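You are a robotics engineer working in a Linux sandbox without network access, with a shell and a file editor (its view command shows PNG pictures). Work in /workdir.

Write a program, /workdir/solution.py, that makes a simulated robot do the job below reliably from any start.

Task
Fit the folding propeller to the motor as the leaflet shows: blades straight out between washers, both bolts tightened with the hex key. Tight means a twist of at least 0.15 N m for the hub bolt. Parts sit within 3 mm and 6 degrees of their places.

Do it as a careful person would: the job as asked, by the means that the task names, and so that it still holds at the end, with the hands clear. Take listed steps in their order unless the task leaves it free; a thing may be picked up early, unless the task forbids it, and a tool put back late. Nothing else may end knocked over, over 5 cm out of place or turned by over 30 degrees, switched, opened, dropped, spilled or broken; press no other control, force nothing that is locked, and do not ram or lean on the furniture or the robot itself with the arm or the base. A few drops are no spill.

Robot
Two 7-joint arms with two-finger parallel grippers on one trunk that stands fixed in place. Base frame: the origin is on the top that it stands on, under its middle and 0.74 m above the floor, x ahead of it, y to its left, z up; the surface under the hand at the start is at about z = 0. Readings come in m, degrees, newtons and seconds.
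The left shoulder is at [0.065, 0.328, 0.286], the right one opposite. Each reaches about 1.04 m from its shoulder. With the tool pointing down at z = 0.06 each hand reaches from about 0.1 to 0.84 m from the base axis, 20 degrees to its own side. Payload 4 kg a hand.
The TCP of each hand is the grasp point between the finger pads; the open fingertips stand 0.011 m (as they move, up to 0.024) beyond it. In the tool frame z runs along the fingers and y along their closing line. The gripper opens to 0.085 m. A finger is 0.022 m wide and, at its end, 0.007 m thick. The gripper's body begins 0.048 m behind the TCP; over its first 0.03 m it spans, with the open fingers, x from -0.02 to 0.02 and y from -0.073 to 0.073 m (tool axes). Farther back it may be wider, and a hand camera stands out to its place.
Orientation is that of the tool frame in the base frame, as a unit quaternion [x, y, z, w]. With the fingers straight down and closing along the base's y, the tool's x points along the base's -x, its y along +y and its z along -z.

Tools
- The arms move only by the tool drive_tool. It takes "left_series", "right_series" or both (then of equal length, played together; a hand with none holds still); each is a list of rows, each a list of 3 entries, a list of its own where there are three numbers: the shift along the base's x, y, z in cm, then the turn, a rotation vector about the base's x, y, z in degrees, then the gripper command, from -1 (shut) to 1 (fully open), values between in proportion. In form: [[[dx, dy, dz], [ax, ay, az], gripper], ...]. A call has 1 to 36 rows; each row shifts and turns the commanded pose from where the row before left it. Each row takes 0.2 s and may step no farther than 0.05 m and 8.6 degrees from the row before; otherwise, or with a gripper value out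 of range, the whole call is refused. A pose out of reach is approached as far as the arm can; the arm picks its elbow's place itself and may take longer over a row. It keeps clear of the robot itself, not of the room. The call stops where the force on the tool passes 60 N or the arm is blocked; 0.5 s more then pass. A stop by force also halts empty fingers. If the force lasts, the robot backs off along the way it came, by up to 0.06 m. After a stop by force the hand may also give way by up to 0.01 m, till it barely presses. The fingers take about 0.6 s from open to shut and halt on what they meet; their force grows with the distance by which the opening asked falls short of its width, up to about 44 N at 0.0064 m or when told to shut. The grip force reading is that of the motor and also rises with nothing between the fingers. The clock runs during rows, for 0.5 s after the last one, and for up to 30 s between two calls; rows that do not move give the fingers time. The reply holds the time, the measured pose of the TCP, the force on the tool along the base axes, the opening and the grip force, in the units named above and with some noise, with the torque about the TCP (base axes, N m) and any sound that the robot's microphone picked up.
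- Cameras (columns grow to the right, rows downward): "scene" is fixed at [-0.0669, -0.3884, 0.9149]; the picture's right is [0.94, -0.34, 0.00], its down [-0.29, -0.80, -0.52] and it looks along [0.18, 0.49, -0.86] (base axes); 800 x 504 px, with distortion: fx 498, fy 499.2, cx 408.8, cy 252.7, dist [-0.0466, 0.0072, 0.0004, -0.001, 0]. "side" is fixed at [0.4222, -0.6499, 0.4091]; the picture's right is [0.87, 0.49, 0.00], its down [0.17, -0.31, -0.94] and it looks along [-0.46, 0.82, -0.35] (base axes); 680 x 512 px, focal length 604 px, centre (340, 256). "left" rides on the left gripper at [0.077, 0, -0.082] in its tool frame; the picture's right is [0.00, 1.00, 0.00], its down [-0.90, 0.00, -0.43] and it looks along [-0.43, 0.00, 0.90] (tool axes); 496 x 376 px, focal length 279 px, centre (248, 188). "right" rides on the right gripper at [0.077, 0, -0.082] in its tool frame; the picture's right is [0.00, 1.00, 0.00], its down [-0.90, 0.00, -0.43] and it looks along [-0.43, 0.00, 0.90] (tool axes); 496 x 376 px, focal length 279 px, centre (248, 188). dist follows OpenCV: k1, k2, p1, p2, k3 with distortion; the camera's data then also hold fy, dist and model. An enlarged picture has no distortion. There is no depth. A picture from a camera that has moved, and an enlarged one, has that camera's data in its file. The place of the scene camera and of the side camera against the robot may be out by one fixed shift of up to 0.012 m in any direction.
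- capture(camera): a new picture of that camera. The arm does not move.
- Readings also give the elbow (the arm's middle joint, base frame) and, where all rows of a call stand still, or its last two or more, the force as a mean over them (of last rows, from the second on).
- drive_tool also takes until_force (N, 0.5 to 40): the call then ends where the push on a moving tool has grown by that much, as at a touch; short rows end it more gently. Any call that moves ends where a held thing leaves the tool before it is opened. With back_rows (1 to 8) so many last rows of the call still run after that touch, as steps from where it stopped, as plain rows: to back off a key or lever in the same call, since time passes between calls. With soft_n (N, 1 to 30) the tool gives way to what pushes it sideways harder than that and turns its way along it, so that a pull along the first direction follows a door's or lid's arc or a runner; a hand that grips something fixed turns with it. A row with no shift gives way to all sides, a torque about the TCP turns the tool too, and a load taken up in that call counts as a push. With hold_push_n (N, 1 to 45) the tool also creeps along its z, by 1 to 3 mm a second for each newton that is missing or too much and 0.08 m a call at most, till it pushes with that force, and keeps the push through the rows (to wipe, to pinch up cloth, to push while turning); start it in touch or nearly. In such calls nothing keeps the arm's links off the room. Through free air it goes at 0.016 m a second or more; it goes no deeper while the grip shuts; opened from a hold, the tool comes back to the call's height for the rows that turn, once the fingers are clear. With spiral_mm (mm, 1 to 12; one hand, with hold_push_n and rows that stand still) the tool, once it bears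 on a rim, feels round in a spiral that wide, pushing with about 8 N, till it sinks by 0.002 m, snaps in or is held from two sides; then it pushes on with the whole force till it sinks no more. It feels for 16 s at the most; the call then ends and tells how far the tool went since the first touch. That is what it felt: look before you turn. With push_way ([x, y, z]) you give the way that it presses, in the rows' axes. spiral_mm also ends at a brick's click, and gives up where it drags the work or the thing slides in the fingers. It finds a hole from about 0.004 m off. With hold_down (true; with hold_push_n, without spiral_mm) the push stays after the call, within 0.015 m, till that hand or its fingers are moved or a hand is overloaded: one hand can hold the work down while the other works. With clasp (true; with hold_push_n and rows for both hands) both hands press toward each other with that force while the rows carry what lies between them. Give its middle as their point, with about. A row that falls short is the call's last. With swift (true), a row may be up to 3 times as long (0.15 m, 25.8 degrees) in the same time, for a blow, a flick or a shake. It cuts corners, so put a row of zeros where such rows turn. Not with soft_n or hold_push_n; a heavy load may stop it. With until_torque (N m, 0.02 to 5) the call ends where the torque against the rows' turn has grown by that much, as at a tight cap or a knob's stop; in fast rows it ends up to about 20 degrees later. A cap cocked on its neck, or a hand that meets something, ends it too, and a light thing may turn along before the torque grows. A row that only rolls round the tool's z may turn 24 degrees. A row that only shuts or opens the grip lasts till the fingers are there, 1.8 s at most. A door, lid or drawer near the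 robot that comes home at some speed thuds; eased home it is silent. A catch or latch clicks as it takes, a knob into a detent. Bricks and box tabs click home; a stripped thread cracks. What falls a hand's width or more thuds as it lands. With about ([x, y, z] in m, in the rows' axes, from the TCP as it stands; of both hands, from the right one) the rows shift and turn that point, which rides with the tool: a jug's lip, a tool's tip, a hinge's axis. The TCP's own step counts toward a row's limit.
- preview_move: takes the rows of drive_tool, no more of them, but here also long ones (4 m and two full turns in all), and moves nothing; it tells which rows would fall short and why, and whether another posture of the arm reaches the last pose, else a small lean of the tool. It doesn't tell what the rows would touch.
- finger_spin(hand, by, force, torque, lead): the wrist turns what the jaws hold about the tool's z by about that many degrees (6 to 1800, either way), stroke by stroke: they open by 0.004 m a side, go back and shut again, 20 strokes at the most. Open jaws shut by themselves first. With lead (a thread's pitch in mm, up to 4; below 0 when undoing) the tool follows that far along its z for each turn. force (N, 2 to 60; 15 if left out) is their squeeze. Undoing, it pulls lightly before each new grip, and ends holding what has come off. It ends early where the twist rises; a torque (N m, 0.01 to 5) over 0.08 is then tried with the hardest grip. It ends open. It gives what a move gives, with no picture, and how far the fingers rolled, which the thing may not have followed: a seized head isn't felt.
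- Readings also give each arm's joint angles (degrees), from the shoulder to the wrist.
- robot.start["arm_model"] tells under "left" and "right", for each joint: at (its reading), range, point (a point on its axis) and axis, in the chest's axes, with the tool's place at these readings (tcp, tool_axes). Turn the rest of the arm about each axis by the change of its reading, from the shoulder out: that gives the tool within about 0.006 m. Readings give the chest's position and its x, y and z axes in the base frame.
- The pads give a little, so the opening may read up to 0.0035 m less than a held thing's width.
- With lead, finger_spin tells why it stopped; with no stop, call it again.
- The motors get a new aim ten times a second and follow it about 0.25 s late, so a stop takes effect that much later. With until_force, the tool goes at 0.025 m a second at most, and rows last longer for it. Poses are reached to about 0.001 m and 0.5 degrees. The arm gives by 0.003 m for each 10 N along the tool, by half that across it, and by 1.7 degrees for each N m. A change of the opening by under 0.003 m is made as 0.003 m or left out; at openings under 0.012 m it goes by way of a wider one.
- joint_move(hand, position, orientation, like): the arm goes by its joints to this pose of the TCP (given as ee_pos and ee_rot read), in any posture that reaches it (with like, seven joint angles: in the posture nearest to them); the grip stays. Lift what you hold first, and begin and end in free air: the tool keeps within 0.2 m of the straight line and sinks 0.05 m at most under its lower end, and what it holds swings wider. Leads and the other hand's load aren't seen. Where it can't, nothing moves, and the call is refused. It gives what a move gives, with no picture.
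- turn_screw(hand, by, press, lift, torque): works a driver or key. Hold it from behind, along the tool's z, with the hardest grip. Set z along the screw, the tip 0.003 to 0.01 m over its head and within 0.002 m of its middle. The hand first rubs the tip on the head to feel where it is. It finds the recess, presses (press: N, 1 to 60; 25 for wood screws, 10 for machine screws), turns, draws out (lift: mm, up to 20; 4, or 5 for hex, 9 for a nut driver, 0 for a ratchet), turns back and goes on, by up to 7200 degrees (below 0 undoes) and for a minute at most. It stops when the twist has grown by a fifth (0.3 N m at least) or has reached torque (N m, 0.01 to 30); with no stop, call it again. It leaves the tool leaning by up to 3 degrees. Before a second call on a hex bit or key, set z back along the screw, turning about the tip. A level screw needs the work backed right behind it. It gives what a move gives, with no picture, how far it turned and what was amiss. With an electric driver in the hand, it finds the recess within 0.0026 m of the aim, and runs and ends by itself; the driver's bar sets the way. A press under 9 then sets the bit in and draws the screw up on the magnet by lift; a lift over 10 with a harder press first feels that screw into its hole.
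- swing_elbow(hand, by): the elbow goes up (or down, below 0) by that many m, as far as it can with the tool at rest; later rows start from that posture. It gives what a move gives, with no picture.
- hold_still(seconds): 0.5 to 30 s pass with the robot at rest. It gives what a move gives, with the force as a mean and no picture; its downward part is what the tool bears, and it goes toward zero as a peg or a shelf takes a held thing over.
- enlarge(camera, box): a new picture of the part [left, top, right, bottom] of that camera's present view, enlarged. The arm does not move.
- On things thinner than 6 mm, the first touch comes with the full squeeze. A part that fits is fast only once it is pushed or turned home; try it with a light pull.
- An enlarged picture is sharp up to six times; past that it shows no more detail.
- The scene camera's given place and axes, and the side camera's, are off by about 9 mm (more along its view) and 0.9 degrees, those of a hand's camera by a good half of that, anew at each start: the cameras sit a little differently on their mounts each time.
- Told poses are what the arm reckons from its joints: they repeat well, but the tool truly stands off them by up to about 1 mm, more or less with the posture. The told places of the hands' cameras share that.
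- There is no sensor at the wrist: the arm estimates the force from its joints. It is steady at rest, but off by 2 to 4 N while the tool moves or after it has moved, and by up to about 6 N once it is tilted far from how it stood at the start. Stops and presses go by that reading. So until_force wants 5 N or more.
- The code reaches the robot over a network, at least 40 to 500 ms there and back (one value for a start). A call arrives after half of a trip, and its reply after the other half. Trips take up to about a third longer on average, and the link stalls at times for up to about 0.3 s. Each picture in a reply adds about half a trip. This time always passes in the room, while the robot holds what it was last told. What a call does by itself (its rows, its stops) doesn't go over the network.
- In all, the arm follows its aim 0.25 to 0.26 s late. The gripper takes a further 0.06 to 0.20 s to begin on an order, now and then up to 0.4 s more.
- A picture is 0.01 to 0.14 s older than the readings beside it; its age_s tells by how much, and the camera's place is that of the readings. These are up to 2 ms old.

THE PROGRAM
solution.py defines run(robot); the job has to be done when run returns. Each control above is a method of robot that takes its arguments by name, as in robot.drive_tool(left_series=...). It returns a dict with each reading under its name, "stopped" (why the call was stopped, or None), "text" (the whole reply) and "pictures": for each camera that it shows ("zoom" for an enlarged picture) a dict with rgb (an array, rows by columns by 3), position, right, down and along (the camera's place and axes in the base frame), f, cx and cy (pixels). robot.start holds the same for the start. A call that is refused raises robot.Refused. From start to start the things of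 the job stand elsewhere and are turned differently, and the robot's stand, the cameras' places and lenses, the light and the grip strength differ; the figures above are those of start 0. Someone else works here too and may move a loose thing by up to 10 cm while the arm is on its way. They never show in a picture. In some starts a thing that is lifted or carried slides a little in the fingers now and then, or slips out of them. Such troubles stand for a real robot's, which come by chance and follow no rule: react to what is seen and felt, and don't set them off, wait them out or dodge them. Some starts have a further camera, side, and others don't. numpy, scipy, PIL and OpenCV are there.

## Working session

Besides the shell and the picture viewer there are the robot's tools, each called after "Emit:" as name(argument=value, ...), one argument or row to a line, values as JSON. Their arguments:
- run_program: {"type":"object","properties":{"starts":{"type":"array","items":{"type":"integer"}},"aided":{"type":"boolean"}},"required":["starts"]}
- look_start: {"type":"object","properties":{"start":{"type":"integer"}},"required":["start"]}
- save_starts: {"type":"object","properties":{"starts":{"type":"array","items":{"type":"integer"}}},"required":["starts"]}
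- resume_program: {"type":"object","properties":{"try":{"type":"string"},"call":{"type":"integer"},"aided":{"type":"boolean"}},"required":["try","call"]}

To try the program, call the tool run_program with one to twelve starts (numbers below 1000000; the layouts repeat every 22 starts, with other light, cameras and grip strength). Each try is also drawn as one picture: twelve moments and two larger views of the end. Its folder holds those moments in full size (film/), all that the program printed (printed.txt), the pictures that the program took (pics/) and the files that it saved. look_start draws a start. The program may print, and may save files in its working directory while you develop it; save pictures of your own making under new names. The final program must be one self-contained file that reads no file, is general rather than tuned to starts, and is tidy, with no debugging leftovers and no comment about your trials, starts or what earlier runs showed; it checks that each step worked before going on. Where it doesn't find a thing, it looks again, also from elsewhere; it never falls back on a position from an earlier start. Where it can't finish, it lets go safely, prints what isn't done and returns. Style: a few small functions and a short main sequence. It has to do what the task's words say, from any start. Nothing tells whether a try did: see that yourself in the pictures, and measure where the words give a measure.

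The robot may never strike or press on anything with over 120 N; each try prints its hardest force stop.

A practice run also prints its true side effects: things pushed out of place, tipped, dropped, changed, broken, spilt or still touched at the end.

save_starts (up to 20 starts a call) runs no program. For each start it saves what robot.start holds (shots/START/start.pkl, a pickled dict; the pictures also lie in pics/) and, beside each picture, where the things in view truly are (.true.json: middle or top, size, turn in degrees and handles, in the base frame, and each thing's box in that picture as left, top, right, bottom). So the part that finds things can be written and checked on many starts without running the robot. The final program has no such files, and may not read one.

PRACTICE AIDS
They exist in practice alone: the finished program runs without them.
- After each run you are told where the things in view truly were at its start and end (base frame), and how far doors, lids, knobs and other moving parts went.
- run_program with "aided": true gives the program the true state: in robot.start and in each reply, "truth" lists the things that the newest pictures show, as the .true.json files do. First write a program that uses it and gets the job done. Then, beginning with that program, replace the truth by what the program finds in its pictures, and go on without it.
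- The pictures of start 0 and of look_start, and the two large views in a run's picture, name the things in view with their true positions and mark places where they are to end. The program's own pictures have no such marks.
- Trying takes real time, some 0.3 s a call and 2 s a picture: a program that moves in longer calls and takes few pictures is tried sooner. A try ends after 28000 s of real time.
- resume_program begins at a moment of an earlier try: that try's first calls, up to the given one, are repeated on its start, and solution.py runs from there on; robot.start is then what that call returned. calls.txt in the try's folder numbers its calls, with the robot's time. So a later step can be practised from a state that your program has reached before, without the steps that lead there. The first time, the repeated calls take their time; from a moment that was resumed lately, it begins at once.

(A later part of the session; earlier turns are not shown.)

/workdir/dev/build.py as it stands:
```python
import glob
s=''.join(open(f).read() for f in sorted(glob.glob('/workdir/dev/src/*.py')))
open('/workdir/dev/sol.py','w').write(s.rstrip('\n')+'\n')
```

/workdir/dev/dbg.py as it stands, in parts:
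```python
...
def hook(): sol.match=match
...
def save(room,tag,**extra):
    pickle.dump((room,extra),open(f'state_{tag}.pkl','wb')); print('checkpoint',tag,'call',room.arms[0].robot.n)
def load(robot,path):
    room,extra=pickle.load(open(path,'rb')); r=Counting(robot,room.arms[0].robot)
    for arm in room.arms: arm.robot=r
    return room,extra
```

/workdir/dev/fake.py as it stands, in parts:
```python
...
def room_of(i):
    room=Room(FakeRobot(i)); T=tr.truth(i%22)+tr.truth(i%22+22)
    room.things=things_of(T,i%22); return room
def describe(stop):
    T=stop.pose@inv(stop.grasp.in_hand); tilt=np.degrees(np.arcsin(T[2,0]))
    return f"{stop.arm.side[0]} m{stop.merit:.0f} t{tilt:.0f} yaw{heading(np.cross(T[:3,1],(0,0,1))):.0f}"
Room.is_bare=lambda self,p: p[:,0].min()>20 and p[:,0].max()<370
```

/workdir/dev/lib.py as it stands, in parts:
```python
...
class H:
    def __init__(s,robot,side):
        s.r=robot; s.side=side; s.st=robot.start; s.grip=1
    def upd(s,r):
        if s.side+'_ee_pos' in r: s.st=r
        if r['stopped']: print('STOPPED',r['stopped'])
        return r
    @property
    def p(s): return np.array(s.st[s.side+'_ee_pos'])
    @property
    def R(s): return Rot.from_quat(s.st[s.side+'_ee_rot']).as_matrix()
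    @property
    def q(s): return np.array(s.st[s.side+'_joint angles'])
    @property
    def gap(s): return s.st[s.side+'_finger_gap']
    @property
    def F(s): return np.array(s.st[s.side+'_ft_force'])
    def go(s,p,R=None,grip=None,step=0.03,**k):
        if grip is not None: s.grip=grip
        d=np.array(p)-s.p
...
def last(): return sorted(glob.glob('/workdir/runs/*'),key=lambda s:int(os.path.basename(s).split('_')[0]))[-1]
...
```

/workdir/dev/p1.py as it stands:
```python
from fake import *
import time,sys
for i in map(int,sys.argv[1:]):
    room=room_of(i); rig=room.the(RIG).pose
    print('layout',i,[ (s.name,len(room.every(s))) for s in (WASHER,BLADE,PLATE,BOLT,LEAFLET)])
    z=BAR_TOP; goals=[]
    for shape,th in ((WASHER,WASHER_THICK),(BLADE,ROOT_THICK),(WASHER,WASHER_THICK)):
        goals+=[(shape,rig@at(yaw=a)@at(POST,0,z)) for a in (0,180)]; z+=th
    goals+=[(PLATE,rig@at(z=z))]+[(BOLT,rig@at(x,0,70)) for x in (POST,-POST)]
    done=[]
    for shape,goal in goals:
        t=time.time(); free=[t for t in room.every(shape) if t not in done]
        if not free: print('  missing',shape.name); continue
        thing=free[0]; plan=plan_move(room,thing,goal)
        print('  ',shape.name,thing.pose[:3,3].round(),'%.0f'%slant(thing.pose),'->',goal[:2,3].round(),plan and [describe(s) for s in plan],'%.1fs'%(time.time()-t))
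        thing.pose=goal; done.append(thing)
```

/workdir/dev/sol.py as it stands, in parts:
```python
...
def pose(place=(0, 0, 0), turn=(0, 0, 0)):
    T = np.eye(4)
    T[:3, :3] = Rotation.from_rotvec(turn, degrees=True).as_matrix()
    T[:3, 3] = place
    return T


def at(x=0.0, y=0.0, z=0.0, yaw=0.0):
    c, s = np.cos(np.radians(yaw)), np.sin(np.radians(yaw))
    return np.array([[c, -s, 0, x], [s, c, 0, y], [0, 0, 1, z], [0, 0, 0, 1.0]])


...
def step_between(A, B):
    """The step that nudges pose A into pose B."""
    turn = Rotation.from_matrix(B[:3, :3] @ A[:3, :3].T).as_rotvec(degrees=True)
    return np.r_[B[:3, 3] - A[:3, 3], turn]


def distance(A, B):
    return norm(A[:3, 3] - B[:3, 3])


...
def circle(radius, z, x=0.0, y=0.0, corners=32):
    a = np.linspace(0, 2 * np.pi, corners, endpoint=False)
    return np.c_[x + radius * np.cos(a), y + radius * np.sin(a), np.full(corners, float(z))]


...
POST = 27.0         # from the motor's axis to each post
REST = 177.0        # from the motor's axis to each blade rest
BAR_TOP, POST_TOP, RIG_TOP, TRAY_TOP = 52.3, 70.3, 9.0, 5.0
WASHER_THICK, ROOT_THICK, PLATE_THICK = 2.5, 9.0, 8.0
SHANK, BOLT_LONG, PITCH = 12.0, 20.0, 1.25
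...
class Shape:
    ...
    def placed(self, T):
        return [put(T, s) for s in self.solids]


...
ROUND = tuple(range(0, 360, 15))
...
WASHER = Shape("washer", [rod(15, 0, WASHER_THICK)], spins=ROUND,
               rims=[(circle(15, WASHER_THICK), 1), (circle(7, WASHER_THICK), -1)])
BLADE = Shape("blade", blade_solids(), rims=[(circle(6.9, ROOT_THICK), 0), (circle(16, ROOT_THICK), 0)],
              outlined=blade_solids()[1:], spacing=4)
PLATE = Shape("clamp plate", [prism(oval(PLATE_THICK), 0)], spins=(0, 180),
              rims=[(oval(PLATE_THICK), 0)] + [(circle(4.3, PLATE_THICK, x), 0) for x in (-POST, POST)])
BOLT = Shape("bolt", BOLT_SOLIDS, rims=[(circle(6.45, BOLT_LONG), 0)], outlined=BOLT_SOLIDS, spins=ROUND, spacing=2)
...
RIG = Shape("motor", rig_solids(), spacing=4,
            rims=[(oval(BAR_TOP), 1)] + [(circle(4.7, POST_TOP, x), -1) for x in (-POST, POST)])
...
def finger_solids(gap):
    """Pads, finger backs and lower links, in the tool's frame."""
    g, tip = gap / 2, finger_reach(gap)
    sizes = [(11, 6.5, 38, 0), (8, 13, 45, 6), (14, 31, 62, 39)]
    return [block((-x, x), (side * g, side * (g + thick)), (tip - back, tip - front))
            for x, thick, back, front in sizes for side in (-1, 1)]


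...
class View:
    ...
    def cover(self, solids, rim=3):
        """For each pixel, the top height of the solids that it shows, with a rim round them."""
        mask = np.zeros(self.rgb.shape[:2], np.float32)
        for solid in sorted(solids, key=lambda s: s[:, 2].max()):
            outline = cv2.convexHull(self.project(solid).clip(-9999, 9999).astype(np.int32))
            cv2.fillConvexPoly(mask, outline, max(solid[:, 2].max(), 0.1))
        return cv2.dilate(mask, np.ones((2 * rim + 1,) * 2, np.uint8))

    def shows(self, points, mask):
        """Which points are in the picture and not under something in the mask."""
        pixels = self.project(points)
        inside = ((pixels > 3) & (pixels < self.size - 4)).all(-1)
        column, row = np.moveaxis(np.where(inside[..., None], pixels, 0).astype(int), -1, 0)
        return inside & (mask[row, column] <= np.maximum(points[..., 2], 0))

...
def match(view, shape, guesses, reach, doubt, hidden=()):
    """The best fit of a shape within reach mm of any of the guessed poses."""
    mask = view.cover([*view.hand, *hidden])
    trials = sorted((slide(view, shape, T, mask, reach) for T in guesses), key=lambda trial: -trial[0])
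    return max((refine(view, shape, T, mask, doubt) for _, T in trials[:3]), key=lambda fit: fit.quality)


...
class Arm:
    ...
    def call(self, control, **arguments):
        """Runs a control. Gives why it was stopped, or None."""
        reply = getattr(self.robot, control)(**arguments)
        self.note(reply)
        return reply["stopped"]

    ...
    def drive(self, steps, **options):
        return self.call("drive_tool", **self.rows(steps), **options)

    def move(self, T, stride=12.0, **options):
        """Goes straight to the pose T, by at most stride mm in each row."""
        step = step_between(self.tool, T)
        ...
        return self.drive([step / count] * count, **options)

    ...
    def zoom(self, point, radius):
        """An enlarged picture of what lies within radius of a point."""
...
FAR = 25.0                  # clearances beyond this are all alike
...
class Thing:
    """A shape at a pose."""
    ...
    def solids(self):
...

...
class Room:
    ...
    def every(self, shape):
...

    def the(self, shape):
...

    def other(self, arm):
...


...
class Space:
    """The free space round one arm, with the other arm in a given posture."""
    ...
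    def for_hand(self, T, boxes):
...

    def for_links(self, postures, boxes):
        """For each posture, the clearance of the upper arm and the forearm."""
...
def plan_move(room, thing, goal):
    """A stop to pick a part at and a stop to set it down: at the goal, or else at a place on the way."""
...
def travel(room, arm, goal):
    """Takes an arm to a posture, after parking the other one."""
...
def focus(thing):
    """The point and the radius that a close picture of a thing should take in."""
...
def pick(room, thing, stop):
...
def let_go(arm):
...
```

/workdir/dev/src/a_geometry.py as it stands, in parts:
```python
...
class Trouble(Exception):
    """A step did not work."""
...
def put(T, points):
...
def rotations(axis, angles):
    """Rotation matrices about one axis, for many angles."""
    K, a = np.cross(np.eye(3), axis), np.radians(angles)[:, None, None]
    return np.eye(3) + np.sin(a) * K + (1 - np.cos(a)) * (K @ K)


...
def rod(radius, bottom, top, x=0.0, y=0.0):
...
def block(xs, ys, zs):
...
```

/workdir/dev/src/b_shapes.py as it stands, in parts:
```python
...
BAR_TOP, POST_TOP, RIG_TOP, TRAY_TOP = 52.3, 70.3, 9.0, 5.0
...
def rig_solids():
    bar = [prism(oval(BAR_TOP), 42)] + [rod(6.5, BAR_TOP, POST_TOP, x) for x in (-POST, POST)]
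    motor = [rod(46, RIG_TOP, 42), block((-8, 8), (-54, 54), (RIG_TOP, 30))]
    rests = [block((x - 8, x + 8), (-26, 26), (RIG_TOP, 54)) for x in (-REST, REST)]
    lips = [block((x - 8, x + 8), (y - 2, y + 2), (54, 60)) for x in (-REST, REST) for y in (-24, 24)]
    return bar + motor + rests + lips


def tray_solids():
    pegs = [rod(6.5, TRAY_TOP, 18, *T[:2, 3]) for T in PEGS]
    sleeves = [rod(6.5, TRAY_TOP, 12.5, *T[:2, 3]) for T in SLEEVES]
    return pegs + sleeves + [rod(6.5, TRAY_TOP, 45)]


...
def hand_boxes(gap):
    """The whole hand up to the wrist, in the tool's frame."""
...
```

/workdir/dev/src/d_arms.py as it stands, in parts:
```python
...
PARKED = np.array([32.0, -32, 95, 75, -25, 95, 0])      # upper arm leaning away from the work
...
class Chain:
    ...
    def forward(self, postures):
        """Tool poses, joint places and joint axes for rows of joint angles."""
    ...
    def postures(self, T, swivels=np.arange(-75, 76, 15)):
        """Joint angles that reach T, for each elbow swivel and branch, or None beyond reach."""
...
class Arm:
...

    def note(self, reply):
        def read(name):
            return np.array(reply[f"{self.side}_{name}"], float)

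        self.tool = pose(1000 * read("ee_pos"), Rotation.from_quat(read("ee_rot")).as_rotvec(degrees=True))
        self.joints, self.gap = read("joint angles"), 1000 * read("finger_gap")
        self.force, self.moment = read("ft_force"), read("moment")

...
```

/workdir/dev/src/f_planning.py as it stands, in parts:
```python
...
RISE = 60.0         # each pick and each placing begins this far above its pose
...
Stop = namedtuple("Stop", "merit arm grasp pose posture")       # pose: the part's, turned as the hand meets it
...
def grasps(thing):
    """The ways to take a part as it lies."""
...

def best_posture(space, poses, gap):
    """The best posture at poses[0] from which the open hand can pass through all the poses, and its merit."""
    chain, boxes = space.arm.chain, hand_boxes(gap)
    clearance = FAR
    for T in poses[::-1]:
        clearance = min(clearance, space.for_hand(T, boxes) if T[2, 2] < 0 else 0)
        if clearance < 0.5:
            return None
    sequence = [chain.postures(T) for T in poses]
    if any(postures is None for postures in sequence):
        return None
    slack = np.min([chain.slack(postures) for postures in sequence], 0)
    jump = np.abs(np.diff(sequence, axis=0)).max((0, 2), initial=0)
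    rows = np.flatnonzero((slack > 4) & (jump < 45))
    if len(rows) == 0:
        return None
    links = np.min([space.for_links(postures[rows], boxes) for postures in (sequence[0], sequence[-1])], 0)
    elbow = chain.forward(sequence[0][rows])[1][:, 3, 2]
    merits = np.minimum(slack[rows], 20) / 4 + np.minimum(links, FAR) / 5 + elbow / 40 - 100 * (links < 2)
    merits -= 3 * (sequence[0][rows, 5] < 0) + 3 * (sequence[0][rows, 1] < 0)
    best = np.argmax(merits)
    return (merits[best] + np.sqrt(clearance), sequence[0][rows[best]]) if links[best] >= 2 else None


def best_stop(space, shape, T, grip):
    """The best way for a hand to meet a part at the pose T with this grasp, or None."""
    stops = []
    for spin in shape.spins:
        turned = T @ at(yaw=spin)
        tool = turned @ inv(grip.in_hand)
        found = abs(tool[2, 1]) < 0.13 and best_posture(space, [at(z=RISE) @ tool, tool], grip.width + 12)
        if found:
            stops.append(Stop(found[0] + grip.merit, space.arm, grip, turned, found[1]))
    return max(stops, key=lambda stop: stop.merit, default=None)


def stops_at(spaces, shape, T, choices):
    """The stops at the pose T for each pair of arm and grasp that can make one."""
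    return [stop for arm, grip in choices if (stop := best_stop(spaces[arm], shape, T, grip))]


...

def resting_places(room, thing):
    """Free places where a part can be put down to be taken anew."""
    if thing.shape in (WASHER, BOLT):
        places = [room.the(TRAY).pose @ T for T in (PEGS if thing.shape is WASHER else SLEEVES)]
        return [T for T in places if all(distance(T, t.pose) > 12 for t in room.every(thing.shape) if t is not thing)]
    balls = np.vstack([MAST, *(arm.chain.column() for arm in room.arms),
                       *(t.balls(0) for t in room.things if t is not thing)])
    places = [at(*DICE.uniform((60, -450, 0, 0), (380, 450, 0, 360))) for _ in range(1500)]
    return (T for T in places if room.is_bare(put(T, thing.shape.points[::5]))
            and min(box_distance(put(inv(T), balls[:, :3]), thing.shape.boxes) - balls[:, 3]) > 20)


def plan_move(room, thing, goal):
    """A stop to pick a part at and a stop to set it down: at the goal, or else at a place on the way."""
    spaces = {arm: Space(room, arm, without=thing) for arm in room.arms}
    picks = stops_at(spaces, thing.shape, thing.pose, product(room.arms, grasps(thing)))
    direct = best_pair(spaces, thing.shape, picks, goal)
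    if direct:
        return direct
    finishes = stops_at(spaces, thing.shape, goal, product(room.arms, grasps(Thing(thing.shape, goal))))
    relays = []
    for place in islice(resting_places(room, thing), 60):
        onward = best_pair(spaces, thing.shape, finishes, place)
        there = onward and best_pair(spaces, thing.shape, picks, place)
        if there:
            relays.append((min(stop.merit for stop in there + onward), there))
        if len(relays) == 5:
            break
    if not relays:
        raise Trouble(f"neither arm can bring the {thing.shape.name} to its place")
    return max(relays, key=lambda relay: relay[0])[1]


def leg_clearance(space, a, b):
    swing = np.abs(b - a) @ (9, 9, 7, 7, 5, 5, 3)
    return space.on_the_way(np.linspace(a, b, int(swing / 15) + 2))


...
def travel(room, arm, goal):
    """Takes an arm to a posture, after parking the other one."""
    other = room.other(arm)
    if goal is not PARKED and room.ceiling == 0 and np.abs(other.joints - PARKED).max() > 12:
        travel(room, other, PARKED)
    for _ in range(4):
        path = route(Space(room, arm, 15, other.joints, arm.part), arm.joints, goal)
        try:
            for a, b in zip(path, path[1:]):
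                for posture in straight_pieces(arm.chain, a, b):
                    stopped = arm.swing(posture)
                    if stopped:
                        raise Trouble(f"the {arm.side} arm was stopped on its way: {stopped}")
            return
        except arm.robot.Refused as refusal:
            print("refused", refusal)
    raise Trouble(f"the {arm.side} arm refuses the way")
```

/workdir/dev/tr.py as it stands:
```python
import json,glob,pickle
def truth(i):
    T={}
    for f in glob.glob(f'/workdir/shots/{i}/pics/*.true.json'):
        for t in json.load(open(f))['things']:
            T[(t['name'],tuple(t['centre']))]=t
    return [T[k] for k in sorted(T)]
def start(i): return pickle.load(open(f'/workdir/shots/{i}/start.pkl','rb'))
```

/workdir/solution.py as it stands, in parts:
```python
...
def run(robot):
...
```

View /tmp/a.png

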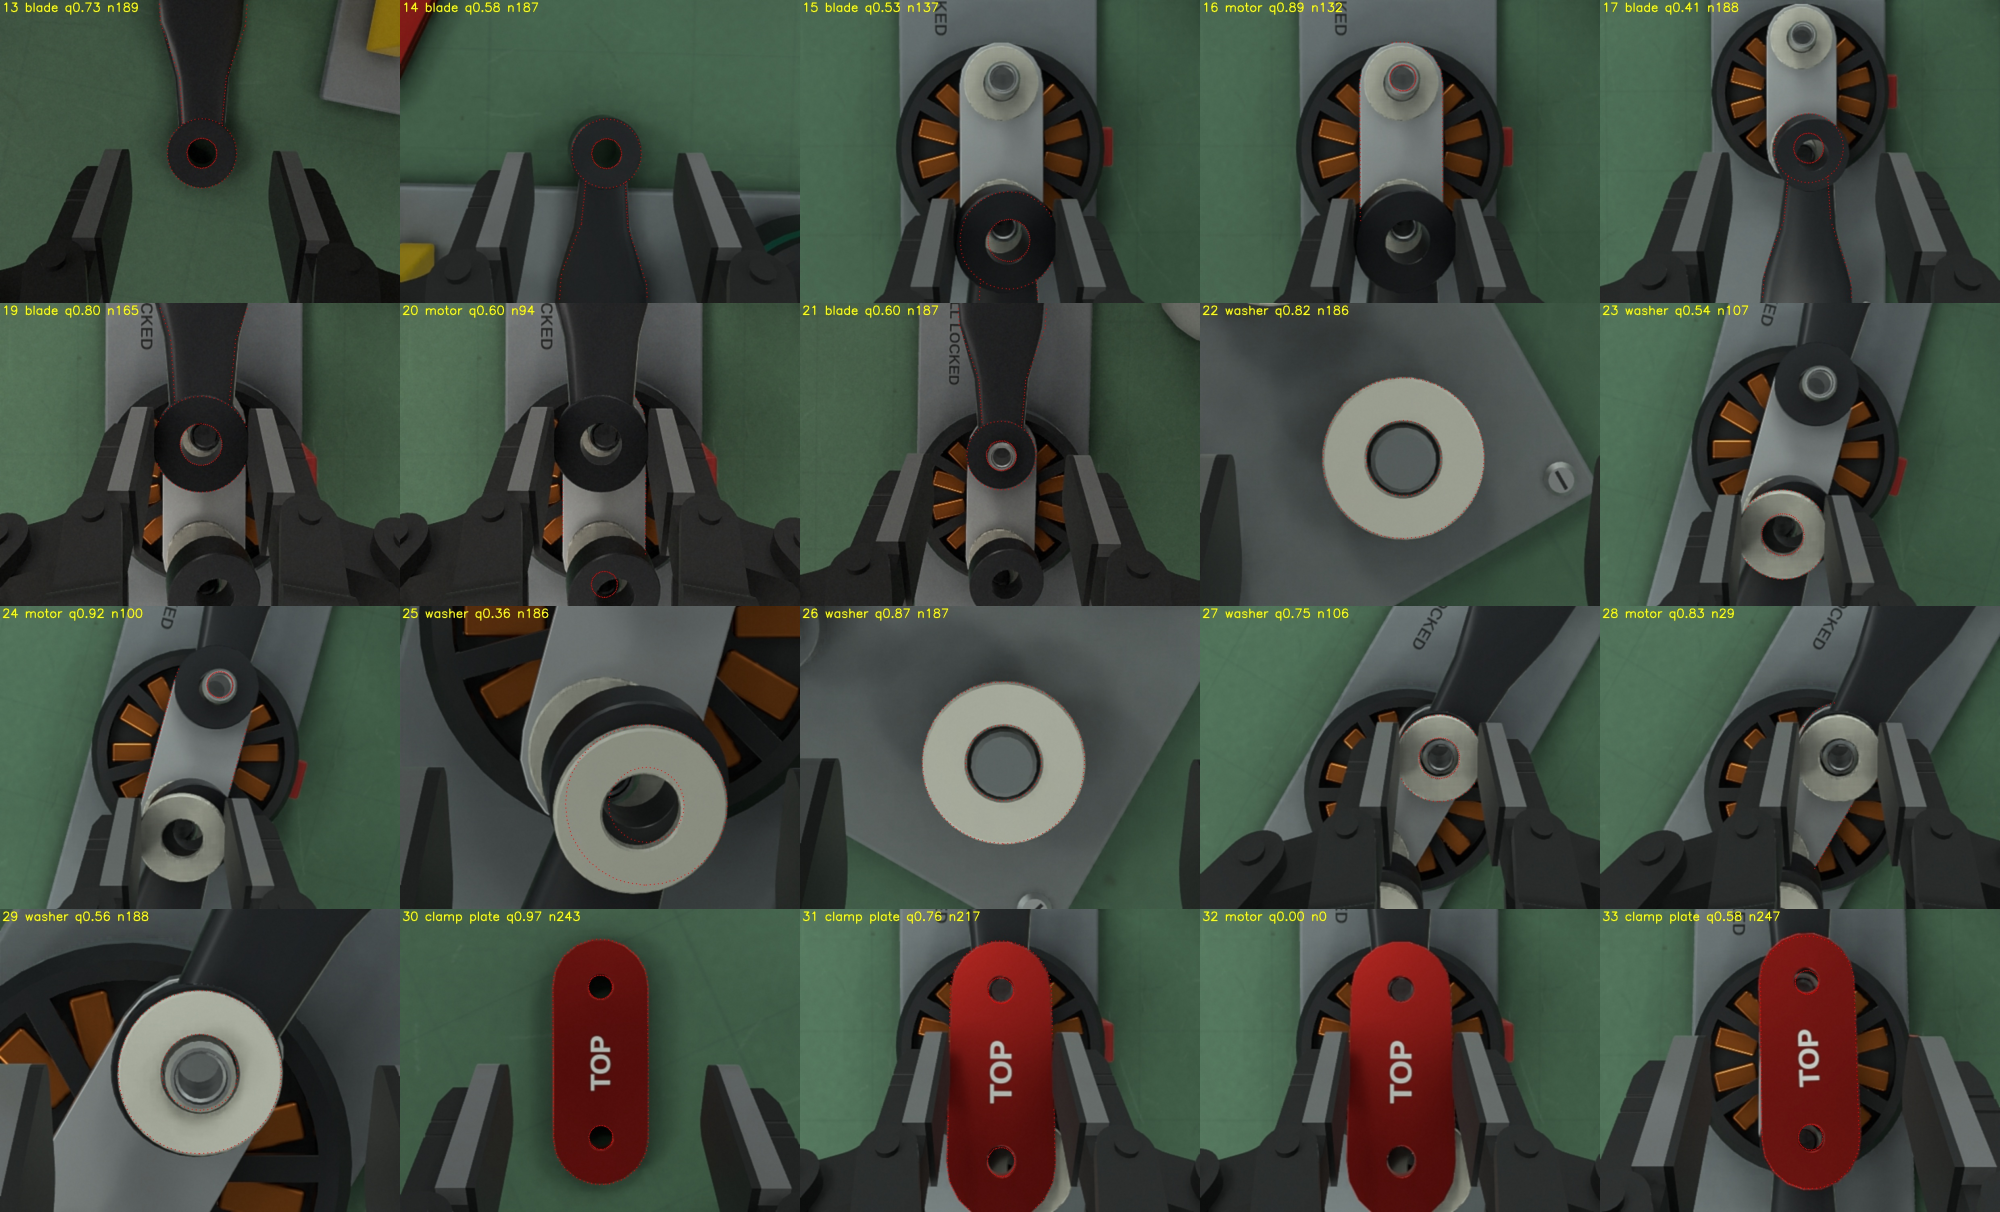

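```bash
cd /workdir; sed -n 1,75p runs/014_start9/calls.txt | cut -c1-150
```

```text
1 1.1 s drive_tool
2 1.4 s capture
3 2.8 s drive_tool
4 4.1 s hold_still
5 4.4 s enlarge
6 6.2 s drive_tool
7 7.5 s hold_still
8 7.8 s enlarge
9 9.5 s drive_tool
10 10.8 s hold_still
11 11.1 s enlarge
12 12.8 s drive_tool
13 13.1 s capture
14 14.5 s drive_tool
15 15.8 s hold_still
16 16.1 s enlarge
17 27.6 s drive_tool
18 32.1 s joint_move
19 36.5 s joint_move
20 38.9 s joint_move
21 41.3 s joint_move
22 41.6 s enlarge
23 43.6 s drive_tool
24 45.2 s drive_tool
25 47.0 s drive_tool
26 49.0 s drive_tool
27 52.1 s joint_move
28 55.4 s joint_move
29 57.0 s drive_tool
30 57.3 s enlarge
31 58.5 s drive_tool
32 61.3 s drive_tool
33 62.5 s drive_tool
34 64.4 s drive_tool
35 64.7 s enlarge
36 73.9 s drive_tool
37 77.3 s joint_move
38 80.7 s joint_move
39 81.0 s enlarge
40 83.0 s drive_tool
41 84.6 s drive_tool
42 86.3 s drive_tool
43 88.1 s drive_tool
44 91.9 s joint_move
45 95.4 s joint_move
46 97.0 s drive_tool
47 97.3 s enlarge
48 98.6 s drive_tool
49 101.4 s drive_tool
50 102.6 s drive_tool
51 104.4 s drive_tool
52 104.7 s enlarge
53 115.4 s drive_tool
54 117.7 s joint_move
55 119.6 s joint_move
56 122.2 s joint_move
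57 123.9 s joint_move
58 126.2 s joint_move
59 129.1 s joint_move
60 131.9 s joint_move
61 134.7 s joint_move
62 137.5 s joint_move
63 137.8 s enlarge
64 139.6 s drive_tool
65 141.4 s drive_tool
66 142.8 s drive_tool
67 145.1 s drive_tool
68 160.2 s joint_move
69 166.4 s joint_move
70 169.8 s joint_move
71 172.2 s joint_move
72 174.0 s drive_tool
73 175.9 s drive_tool
74 177.2 s drive_tool
75 179.2 s drive_tool
```

```bash
cd /workdir/dev; cat > p2.py <<'EOF'
from fake import *
import cProfile,pstats
room=room_of(9); rig=room.the(RIG).pose
cProfile.run("plan_move(room,room.the(WASHER),rig@at(27,0,52))",'/tmp/prof')
pstats.Stats('/tmp/prof').sort_stats('cumtime').print_stats(22)
EOF
python3 p2.py | cut -c1-150 | tail -30
```

```text
         3932938 function calls in 12.959 seconds

   Ordered by: cumulative time
   List reduced from 188 to 22 due to restriction <22>

   ncalls  tottime  percall  cumtime  percall filename:lineno(function)
        1    0.000    0.000   12.959   12.959 {built-in method builtins.exec}
        1    0.000    0.000   12.959   12.959 <string>:1(<module>)
        1    0.000    0.000   12.959   12.959 /workdir/dev/sol.py:760(plan_move)
       15    0.001    0.000   12.941    0.863 /workdir/dev/sol.py:737(stops_at)
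       28    0.036    0.001   12.940    0.462 /workdir/dev/sol.py:725(best_stop)
      672    0.122    0.000   12.801    0.019 /workdir/dev/sol.py:701(best_posture)
      908    0.311    0.000    6.114    0.007 /workdir/dev/sol.py:427(postures)
        1    0.000    0.000    5.974    5.974 /workdir/dev/sol.py:742(best_pair)
     2931    1.055    0.000    4.345    0.001 /workdir/dev/sol.py:417(forward)
    28635    0.978    0.000    4.143    0.000 /workdir/dev/sol.py:70(rotations)
      902    0.308    0.000    3.906    0.004 /workdir/dev/sol.py:450(polished)
      750    0.078    0.000    2.873    0.004 /workdir/dev/sol.py:632(for_links)
     1126    0.006    0.000    2.566    0.002 /workdir/dev/sol.py:629(for_hand)
     1126    0.812    0.001    2.559    0.002 /workdir/dev/sol.py:608(box_clearance)
     1876    1.053    0.001    1.831    0.001 /workdir/dev/sol.py:116(box_distance)
    51941    1.268    0.000    1.268    0.000 {method 'reduce' of 'numpy.ufunc' objects}
     1500    0.211    0.000    1.000    0.001 /workdir/dev/sol.py:638(to_balls)
     3680    0.012    0.000    0.665    0.000 {method 'sum' of 'numpy.ndarray' objects}
```

```bash
cd /workdir; python3 - <<'EOF'
p='dev/src/a_geometry.py'
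s=open(p).read()
s=s.replace('''    K, a = np.cross(np.eye(3), axis), np.radians(angles)[:, None, None]
''','''    x, y, z = axis
    K, a = np.array([[0, -z, y], [z, 0, -x], [-y, x, 0]]), np.radians(angles)[:, None, None]
''')
open(p,'w').write(s)
p='dev/src/b_shapes.py'
s=open(p).read()
s=s.replace("    motor = [rod(46, RIG_TOP, 42), block((-8, 8), (-54, 54), (RIG_TOP, 30))]","    motor = [rod(46, RIG_TOP, 42), block((-8, 8), (-54, 54), (RIG_TOP, 30)),\n             block((-200, 200), (-50, 50), (RIG_TOP - 1, RIG_TOP))]")
s=s.replace("    return pegs + sleeves + [rod(6.5, TRAY_TOP, 45)]","    return pegs + sleeves + [rod(6.5, TRAY_TOP, 45), block((-176, 30), (-50, 50), (TRAY_TOP - 1, TRAY_TOP))]")
open(p,'w').write(s)
p='dev/src/f_planning.py'
s=open(p).read()
a=s.index("def best_posture"); b=s.index("def resting_places")
s=s[:a]+'''def best_posture(space, poses, gap):
    """The best posture at poses[0] from which the hand can pass through all the poses, after its merit.

    A merit is 0 at best. Gives None where there is no such posture.
    """
    chain, boxes = space.arm.chain, hand_boxes(gap)
    clearance = 9.0
    for T in poses[::-1]:
        clearance = min(clearance, space.for_hand(T, boxes) if T[2, 2] < 0 else 0)
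        if clearance < 0.5:
            return None
    sequence = [chain.postures(T) for T in poses]
    if any(postures is None for postures in sequence):
        return None
    slack = np.min([chain.slack(postures) for postures in sequence], 0)
    jump = np.abs(np.diff(sequence, axis=0)).max((0, 2), initial=0)
    rows = np.flatnonzero((slack > 4) & (jump < 45))
    if len(rows) == 0:
        return None
    links = np.min([space.for_links(postures[rows], boxes) for postures in (sequence[0], sequence[-1])], 0)
    elbow = chain.forward(sequence[0])[1][:, 3, 2]
    merits = np.minimum(slack[rows] - 20, 0) / 4 + np.minimum(links - FAR, 0) / 5 + (elbow[rows] - elbow.max()) / 40
    merits -= 3 * (sequence[0][rows, 5] < 0) + 3 * (sequence[0][rows, 1] < 0) + 100 * (links < 2)
    best = np.argmax(merits)
    return (merits[best] + np.sqrt(clearance) - 3, sequence[0][rows[best]]) if links[best] >= 2 else None


def best_stop(space, shape, T, grip):
    """The best way for a hand to meet a part at the pose T with this grasp, or None."""
    def strain(turned):
        wrist = put(turned @ inv(grip.in_hand), (0, 0, -space.arm.chain.lengths[2]))
        return abs(norm(wrist - space.arm.chain.shoulder) - 420)

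    stops = []
    for turned in sorted((T @ at(yaw=spin) for spin in shape.spins), key=strain):
        tool = turned @ inv(grip.in_hand)
        found = abs(tool[2, 1]) < 0.13 and best_posture(space, [at(z=RISE) @ tool, tool], grip.width + 12)
        if found:
            stops.append(Stop(found[0] + grip.merit, space.arm, grip, turned, found[1]))
            if found[0] > -1.5 or len(stops) == 6:
                break
    return max(stops, key=lambda stop: stop.merit, default=None)


def best_pair(spaces, shape, choices, start, goal):
    """The best stops at two poses that one arm can make with one grasp, or None."""
    best, best_merit = None, -np.inf
    for arm, grip in sorted(choices, key=lambda choice: (-choice[1].merit, -choice[0].busy)):
        if 2 * grip.merit < best_merit + 3:
            break
        second = best_stop(spaces[arm], shape, goal, grip)
        first = second and best_stop(spaces[arm], shape, start, grip)
        if first and first.merit + second.merit > best_merit:
            best, best_merit = (first, second), first.merit + second.merit
    return best


'''+s[b:]
a=s.index("    picks = stops_at"); b=s.index("def leg_clearance")
s=s[:a]+'''    shape, choices = thing.shape, list(product(room.arms, grasps(thing)))
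    direct = best_pair(spaces, shape, choices, thing.pose, goal)
    if direct:
        return direct
    picks = [(arm, grip) for arm, grip in choices if best_stop(spaces[arm], shape, thing.pose, grip)]
    finishes = [(arm, grip) for arm, grip in product(room.arms, grasps(Thing(shape, goal)))
                if best_stop(spaces[arm], shape, goal, grip)]
    relays = []
    for place in islice(resting_places(room, thing), 60):
        onward = best_pair(spaces, shape, finishes, goal, place)
        there = onward and best_pair(spaces, shape, picks, thing.pose, place)
        if there:
            relays.append((min(stop.merit for stop in there + onward), there))
        if len(relays) == 4:
            break
    if not relays:
        raise Trouble(f"neither arm can bring the {shape.name} to its place")
    return max(relays, key=lambda relay: relay[0])[1]


'''+s[b:]
s=s.replace("room.ceiling == 0 and np.abs(other.joints - PARKED).max() > 12","room.ceiling == 0 and other.busy")
open(p,'w').write(s)
p='dev/src/d_arms.py'
s=open(p).read()
s=s.replace('''    def note(self, reply):''','''    @property
    def busy(self):
        return bool(np.abs(self.joints - PARKED).max() > 12)

    def note(self, reply):''')
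open(p,'w').write(s)
EOF
python3 dev/build.py; cd dev; sed -i 's/goals+=\[(shape,rig@at(yaw=a)@at(POST,0,z))/goals+=[(shape,rig@at(yaw=a)@at(POST,0,z+3*(shape is WASHER)))/; s/thing=free\[0\]; plan=plan_move(room,thing,goal)/thing=free[0]\n        try: plan=plan_move(room,thing,goal)\n        except Trouble: plan=None/; s/plan and \[describe(s) for s in plan\],/plan and [describe(s) for s in plan],plan and distance(plan[1].pose,goal)>1 and plan[1].pose[:2,3].round(),/' p1.py; sed -i 's/m{stop.merit:.0f}/m{stop.merit:.1f}/' fake.py; python3 p1.py 0 9 7
```

```text
layout 0 [('washer', 4), ('blade', 2), ('clamp plate', 1), ('bolt', 2), ('leaflet', 1)]
   washer [  55. -125.   15.] 0 -> [155. 277.] ['r m-1.6 t25 yaw60', 'r m-0.7 t25 yaw-90'] False 0.7s
   washer [ 55. -75.  15.] 0 -> [155. 223.] ['l m-1.2 t25 yaw-45', 'l m-3.8 t25 yaw-60'] False 0.5s
   blade [ 83. 670.   0.] 0 -> [155. 277.] ['l m-6.5 t45 yaw-174', 'l m-5.8 t45 yaw-90'] False 0.7s
   blade [ 88. 540.   0.] 0 -> [155. 223.] ['l m-4.9 t25 yaw4', 'l m-4.2 t25 yaw-90'] False 0.4s
   washer [ 102. -125.   15.] 0 -> [155. 277.] ['r m-1.1 t25 yaw75', 'r m-0.6 t25 yaw-90'] False 0.2s
   washer [102. -75.  15.] 0 -> [155. 223.] ['l m-0.3 t25 yaw-45', 'l m-3.4 t25 yaw-45'] False 0.4s
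   clamp plate [  99. -218.    0.] 0 -> [155. 250.] ['r m-5.6 t35 yaw34', 'r m-1.5 t35 yaw-90'] False 0.2s
   bolt [145. -75.   5.] 0 -> [155. 277.] ['r m-0.6 t25 yaw105', 'r m-0.3 t25 yaw-90'] False 0.2s
   bolt [ 181. -113.   11.] 90 -> [155. 223.] None None 1.9s
layout 9 [('washer', 4), ('blade', 2), ('clamp plate', 1), ('bolt', 2), ('leaflet', 0)]
   washer [248. 125.  15.] 0 -> [ 195. -173.] ['l m-1.0 t25 yaw-45', 'l m-0.7 t25 yaw75'] False 0.1s
   washer [248. 175.  15.] 0 -> [ 195. -227.] ['l m-1.0 t25 yaw-45', 'l m-0.8 t25 yaw105'] False 0.1s
   blade [ 282. -450.    0.] 0 -> [ 195. -173.] ['r m-1.2 t25 yaw11', 'r m-2.4 t25 yaw-122'] [237. 383.] 6.1s
   blade [ 290. -671.    0.] 0 -> [ 195. -227.] ['r m-1.1 t25 yaw-12', 'r m-3.3 t25 yaw90'] False 0.1s
   washer [295. 125.  15.] 0 -> [ 195. -173.] ['l m-1.2 t25 yaw0', 'l m-0.6 t25 yaw75'] False 0.1s
   washer [295. 175.  15.] 0 -> [ 195. -227.] ['l m-0.9 t25 yaw-30', 'l m-0.6 t25 yaw105'] False 0.1s
   clamp plate [324.  -4.   0.] 0 -> [ 195. -200.] ['l m-1.2 t25 yaw-25', 'l m-0.0 t25 yaw90'] False 0.1s
   bolt [205. 125.   5.] 0 -> [ 195. -173.] ['l m-0.9 t25 yaw-60', 'l m-0.0 t25 yaw135'] False 0.1s
   bolt [205. 175.   5.] 0 -> [ 195. -227.] ['l m-1.1 t25 yaw-45', 'l m-0.0 t25 yaw105'] False 0.0s
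layout 7 [('washer', 4), ('blade', 3), ('clamp plate', 1), ('bolt', 2), ('leaflet', 0)]
   washer [198.  75.  15.] 0 -> [ 145. -223.] ['l m-0.8 t25 yaw-45', 'l m-0.7 t25 yaw105'] False 0.0s
   washer [198. 125.  15.] 0 -> [ 145. -277.] ['l m-1.3 t25 yaw-60', 'l m-1.6 t25 yaw-15'] False 0.1s
   blade [ 206. -681.    0.] 0 -> [ 145. -223.] ['r m-1.0 t25 yaw-177', 'r m-4.9 t25 yaw90'] False 0.1s
   blade [ 269. -446.    0.] 0 -> [ 145. -277.] ['r m-3.7 t45 yaw32', 'r m-6.3 t45 yaw90'] False 0.2s
   washer [245.  75.  15.] 0 -> [ 145. -223.] ['l m-0.2 t25 yaw-105', 'l m-0.6 t25 yaw105'] False 0.0s
   washer [245. 125.  15.] 0 -> [ 145. -277.] ['l m-0.9 t25 yaw-45', 'l m-1.6 t25 yaw-15'] False 0.1s
   clamp plate [  63. -210.    0.] 0 -> [ 145. -250.] ['l m-2.1 t25 yaw73', 'l m-0.0 t25 yaw90'] False 0.0sTraceback (most recent call last):
  File "/workdir/dev/p1.py", line 15, in <module>
    try: plan=plan_move(room,thing,goal)
              ~~~~~~~~~^^^^^^^^^^^^^^^^^
  File "/workdir/dev/sol.py", line 787, in plan_move
    for place in islice(resting_places(room, thing), 60):
                        ~~~~~~~~~~~~~~^^^^^^^^^^^^^
  File "/workdir/dev/sol.py", line 767, in resting_places
    places = [room.the(TRAY).pose @ T for T in (PEGS if thing.shape is WASHER else SLEEVES)]
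              ~~~~~~~~^^^^^^
  File "/workdir/dev/sol.py", line 608, in the
    return self.every(shape)[0]
           ~~~~~~~~~~~~~~~~~^^^
IndexError: list index out of range
```

```bash
cd /workdir; cat > solution.py <<'EOF'
import sys,os; os.environ['OMP_NUM_THREADS']='1'; sys.path.insert(0,'/workdir/dev')
from fake import *
import dbg; dbg.hook()
import sol,pickle
def aside(room,arm,goal,height):
    rig,part=room.the(RIG),arm.part
    space=Space(room,arm,without=part); view=arm.wide_view
    for r,a in [(0,0)]+list(product((25,45,65),range(0,360,45))):
        T=at(r*np.cos(np.radians(a)),r*np.sin(np.radians(a)),height)@goal
        tool=T@inv(arm.in_hand); view.camera=tool@arm.mount
        mask=view.cover([put(tool,s) for s in finger_solids(arm.gap)]+part.shape.placed(T))
        if any(view.shows(put(rig.pose,circle(6.5,POST_TOP,x)),mask).all() for x in (-POST,POST)) and space.for_hand(tool,hand_boxes(arm.gap))>3:
            print('aside',r,a); return T
    return at(z=height)@goal
def line_up(room,arm,goal,height):
    rig, part = room.the(RIG), arm.part
    in_rig = inv(rig.pose) @ goal
    arm.move(aside(room,arm,goal,height) @ inv(arm.in_hand))
    part.pose = arm.tool @ arm.in_hand
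    view = arm.zoom((put(rig.pose, (0, 0, POST_TOP))+part.pose[:3,3])/2, 55)
    held = sol.match(view, part.shape, [part.pose], 4, (2, 2, 0.5, 2, 2, 0.01 if part.shape.spins is ROUND else 2))
    part.pose = held.pose
    hidden = [solid for thing in room.things if thing is not rig and distance(thing.pose, rig.pose) < 150 for solid in thing.solids()]
    hub = sol.match(view, RIG, [rig.pose], 4, (3, 3, 0.05, 0.01, 0.01, 0.15), hidden)
    print("line up", part.shape.name, "held", step_between(arm.tool @ arm.in_hand, held.pose).round(2), round(held.quality, 2),
          "hub", step_between(rig.pose, hub.pose).round(2), round(hub.quality, 2), hub.seen, "gap", arm.gap)
    if held.quality > 0.5: arm.in_hand = inv(arm.tool) @ held.pose
    if hub.quality > 0.5: rig.pose = hub.pose
    return rig.pose @ in_rig
def run(robot):
    room,ex=dbg.load(robot,'/workdir/runs/014_start9/state_1.pkl'); done=ex['done']
    rig=room.the(RIG)
    z=BAR_TOP; goals=[]
    for shape,th in ((WASHER,WASHER_THICK),(BLADE,ROOT_THICK),(WASHER,WASHER_THICK)):
        goals+=[(shape,at(yaw=a)@at(POST,0,z)) for a in (0,180)]; z+=th
    goals+=[(PLATE,at(z=z))]+[(BOLT,at(x,0,66)) for x in (POST,-POST)]
    for k,(shape,g) in list(enumerate(goals))[2:7]:
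        thing=[t for t in room.every(shape) if t not in done][0]; done.append(thing)
        while True:
            a,b=plan_move(room,thing,rig.pose@g@at(z=3*(shape is WASHER))); arm=a.arm; print(describe(a),describe(b),b.pose[:3,3])
            pick(room,thing,a); travel(room,arm,b.posture)
            if b.pose[2,3]>40: break
            arm.move(at(z=12)@b.pose@inv(arm.in_hand)); arm.move(at(z=1)@b.pose@inv(arm.in_hand),stride=3,until_force=6); let_go(arm); thing.pose=b.pose
        goal=b.pose@at(z=-3*(shape is WASHER))
        goal=line_up(room,arm,goal,POST_TOP+7-g[2,3])
        tool=goal@inv(arm.in_hand)
        over=at(z=POST_TOP+3-g[2,3])@tool
        for _ in range(2): arm.move(over); print('  resid',step_between(arm.tool,over))
        if k==6: dbg.save(room,'plate')
        print(bool(arm.move(at(z=2.5 if shape is WASHER else -3)@tool,stride=2,until_force=6)),'part z',(arm.tool@arm.in_hand)[2,3],arm.force,'resid',step_between(arm.tool,tool))
        let_go(arm); thing.pose=goal
        fit=sol.match(arm.zoom(*focus(thing)),shape,[goal],5,(3,3,5,1,1,.01 if shape is WASHER else 2))
        print('seen',fit.quality,step_between(goal,fit.pose))
        dbg.save(room,k,done=done)
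EOF
```

```text
(no output)
```

Emit:
resume_program(
  try="runs/014_start9",
  call=52,
  aided=true,
)

```text
start 9: the program ran to its end; ended at 396 s after 135 calls; force stops 0; side effects: none; picture: runs/015_start9/film.png
truly, at the start (base frame, m): propeller blade middle [0.175, -0.471, 0.007], turned -169.0 degrees; nylon washer middle [0.295, 0.125, 0.016], turned 90.0 degrees; nylon washer middle [0.248, 0.125, 0.016], turned 90.0 degrees; propeller blade middle [0.183, -0.648, 0.007], turned 168.0 degrees; nylon washer middle [0.295, 0.175, 0.016], turned 90.0 degrees; nylon washer middle [0.248, 0.175, 0.016], turned 90.0 degrees; clamp plate middle [0.324, -0.004, 0.004], turned -25.0 degrees; hub bolt middle [0.205, 0.125, 0.015], turned 90.0 degrees; hub bolt middle [0.205, 0.175, 0.015], turned 90.0 degrees; t-handle hex key middle [0.145, 0.15, 0.066], turned 90.0 degrees
truly, at the end (base frame, m): propeller blade middle [0.201, -0.063, 0.065], turned 87.0 degrees; nylon washer middle [0.195, -0.173, 0.066], turned -174.0 degrees; nylon washer middle [0.195, -0.173, 0.053], turned 157.0 degrees; propeller blade middle [0.197, -0.336, 0.061], turned -89.0 degrees; nylon washer middle [0.195, -0.227, 0.066], turned -125.0 degrees; nylon washer middle [0.195, -0.227, 0.053], turned 161.0 degrees; clamp plate middle [0.195, -0.2, 0.071], turned 90.0 degrees; hub bolt middle [0.205, 0.125, 0.015], turned 90.0 degrees; hub bolt middle [0.205, 0.175, 0.015], turned 90.0 degrees; leaflet middle [-0.112, -0.288, 0.133], turned 92.0 degrees; t-handle hex key middle [0.145, 0.15, 0.066], turned 90.0 degrees
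 -0.    0.01] 0.96 121 gap 31.9
  resid [ 1.12 -0.05 -0.46 -0.07  0.    0.28]
  resid [-0.18  0.65  1.44 -0.07 -0.14 -0.36]
False part z 54.31685099645085 [-2.8  1.4  3.2] resid [ 0.22 -0.65  0.54  0.18 -0.1   0.22]
seen 0.6310160427807486 [-0.24 -0.11  2.64 -0.15 -0.06 -1.01]
checkpoint 2 call 101
r m-1.1 t25 yaw-12 r m-3.1 t25 yaw90 [ 196.02 -226.75   54.84]
picked blade gap 31.9 err [-0.59  0.43 -0.63  0.2  -0.1   0.18]
aside 0 0
line up blade held [ 0.31  0.09 -0.22 -1.6   0.41 -1.28] 0.8 hub [-1.01  0.07  0.01  0.    0.    0.  ] 0.98 87 gap 31.9
  resid [ 0.47  0.37 -0.09 -0.12  0.26 -0.08]
  resid [-0.13 -0.73  0.01  0.22 -0.23 -0.06]
True part z 60.551610635649496 [ 0.1  1.2 -0.6] resid [-0.23 -0.23 -5.69  0.22 -0.07 -0.1 ]
seen 0.7526315789473684 [-0.42  1.89 -3.82 -0.09  0.22  0.77]
checkpoint 3 call 126
r m-0.0 t25 yaw-75 r m-1.1 t25 yaw30 [ 194.92 -172.69   66.85]
picked washer gap 27.900000000000002 err [-0.23 -0.16  0.41  0.14 -0.06  0.34]
aside 0 0
line up washer held [ 1.81  1.42 -0.23  0.86  2.12 -0.05] 0.72 hub [ 0.06  0.28  0.   -0.    0.    0.1 ] 0.95 92 gap 27.900000000000002
  resid [ 0.06 -0.52  0.24 -0.   -0.08 -0.08]
  resid [ 0.66  0.48  0.44  0.05 -0.18  0.03]
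False part z 67.51462225233321 [0.3 0.6 3.3] resid [-0.94  0.48 -3.66  0.03 -0.1  -0.  ]
seen 0.8191489361702128 [-0.5  -0.62  2.36  0.44 -1.41 -0.  ]
checkpoint 4 call 144
r m-0.0 t25 yaw-120 r m-2.4 t25 yaw30 [ 195.12 -226.41   66.85]
picked washer gap 27.900000000000002 err [ 0.05  0.22 -0.41  0.29  0.33  0.4 ]
aside 25 0
line up washer held [ 0.01 -0.   -0.04 -0.24  1.31 -0.04] 0.71 hub [-0.15 -0.09 -0.01 -0.    0.    0.01] 0.75 126 gap 27.900000000000002
  resid [-0.3   0.55  0.22 -0.42 -0.24 -0.04]
  resid [ 0.3  -0.05 -0.28  0.21  0.19  0.06]
False part z 66.52241295577147 [ 1.2  0.7 -3.1] resid [-0.2   0.65 -2.68 -0.18 -0.15  0.05]
seen 0.824468085106383 [-0.31 -0.23  1.12  0.18 -0.28 -0.  ]
checkpoint 5 call 162
l m-1.2 t25 yaw-25 l m-0.0 t25 yaw90 [ 194.88 -199.5    66.34]
picked clamp plate gap 34.0 err [-0.12 -0.17 -0.33  0.22 -0.1  -0.13]
aside 45 0
line up clamp plate held [-0.25 -0.02 -0.54 -0.39  0.23 -0.15] 0.87 hub [ 0.91  0.15  0.   -0.   -0.   -0.11] 0.85 79 gap 34.0
  resid [ 0.6   0.19 -0.46  0.04  0.09 -0.09]
  resid [-0.2  -0.71  0.24  0.12  0.01 -0.07]
checkpoint plate call 183
True part z 66.31287706103751 [ 0.   1.2 -0.1] resid [ 0.1  -0.11  0.04  0.12  0.01 -0.07]
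seen 0.9105691056910569 [ 0.48 -0.66  1.78 -0.07 -0.11  0.14]
checkpoint 6 call 187
```

```bash
cd /workdir; sed -i 's/= 52.3, 70.3, 9.0, 5.0/= 52.0, 70.3, 9.0, 5.0/; s/= 2.5, 9.0, 8.0/= 2.5, 10.0, 8.0/' dev/src/b_shapes.py; python3 dev/build.py
cat > solution.py <<'EOF'
import sys,os; os.environ['OMP_NUM_THREADS']='1'; sys.path.insert(0,'/workdir/dev')
from fake import *
import dbg; dbg.hook()
import sol,pickle
def true(robot,name): return [(t['centre'],t['yaw'],t['tilt']) for t in robot.last.get('truth',[]) if name in t['name']]
def run(robot):
    room,ex=dbg.load(robot,'/workdir/runs/015_start9/state_6.pkl'); done=ex['done']
    rig=room.the(RIG); arm=room.arms[0]; robot=arm.robot
    p0=arm.tool.copy(); cmd=np.zeros(6)
    for s in [(0,0,0)]*3+[(1,0,0)]*3+[(0,0,0),(0,.3,0),(0,.3,0),(0,.3,0),(0,0,5),(0,0,0),(-10,0,0),(0,0,0)]:
        arm.drive([np.r_[s,0,0,0]]); cmd[:3]+=s; print(s,step_between(p0,arm.tool)-cmd)
    for _ in range(2): arm.call('hold_still',seconds=1); print('hold',step_between(p0,arm.tool)-cmd)
    plate=room.the(PLATE); plate.pose[2,3]=67
    for x in (POST,-POST):
        thing=[t for t in room.every(BOLT) if t not in done][0]; done.append(thing)
        goal=plate.pose@at(x,0,2)
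        a,b=plan_move(room,thing,goal); arm=a.arm; print(describe(a),describe(b),b.pose[:3,3])
        pick(room,thing,a); travel(room,arm,b.posture)
        g=inv(plate.pose)@b.pose
        arm.move(at(z=14)@b.pose@inv(arm.in_hand))
        thing.pose=arm.tool@arm.in_hand
        view=arm.zoom(put(plate.pose,(x/2,0,8)),40)
        held=sol.match(view,BOLT,[thing.pose],4,(2,2,.5,2,2,.01)); print('held',held.quality,step_between(thing.pose,held.pose))
        if held.quality>.5: arm.in_hand=inv(arm.tool)@held.pose
        pl=sol.match(view,PLATE,[plate.pose],4,(3,3,.05,.01,.01,1),BOLT.placed(held.pose)); print('plate',pl.quality,step_between(plate.pose,pl.pose))
        plate.pose=pl.pose; tool=plate.pose@g@inv(arm.in_hand)
        arm.move(at(z=8)@tool)
        print(bool(arm.move(at(z=-6)@tool,stride=1.5,until_force=5)),'tip z',(arm.tool@arm.in_hand)[2,3],arm.force,'resid',step_between(arm.tool,tool))
        dbg.save(room,'bolt_in%d'%(x>0),done=done)
        let_go(arm)
        fit=sol.match(arm.zoom(*focus(thing)),BOLT,[thing.pose],3,(3,3,1,3,3,.01))
        print('seen',fit.quality,step_between(plate.pose@g,fit.pose),true(robot,'bolt'))
        dbg.save(room,'bolt%d'%(x>0),done=done)
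EOF
tail -3 runs/015_start9/calls.txt
```

```text
185 393.7 s drive_tool
186 395.7 s drive_tool
187 396.0 s enlarge
```

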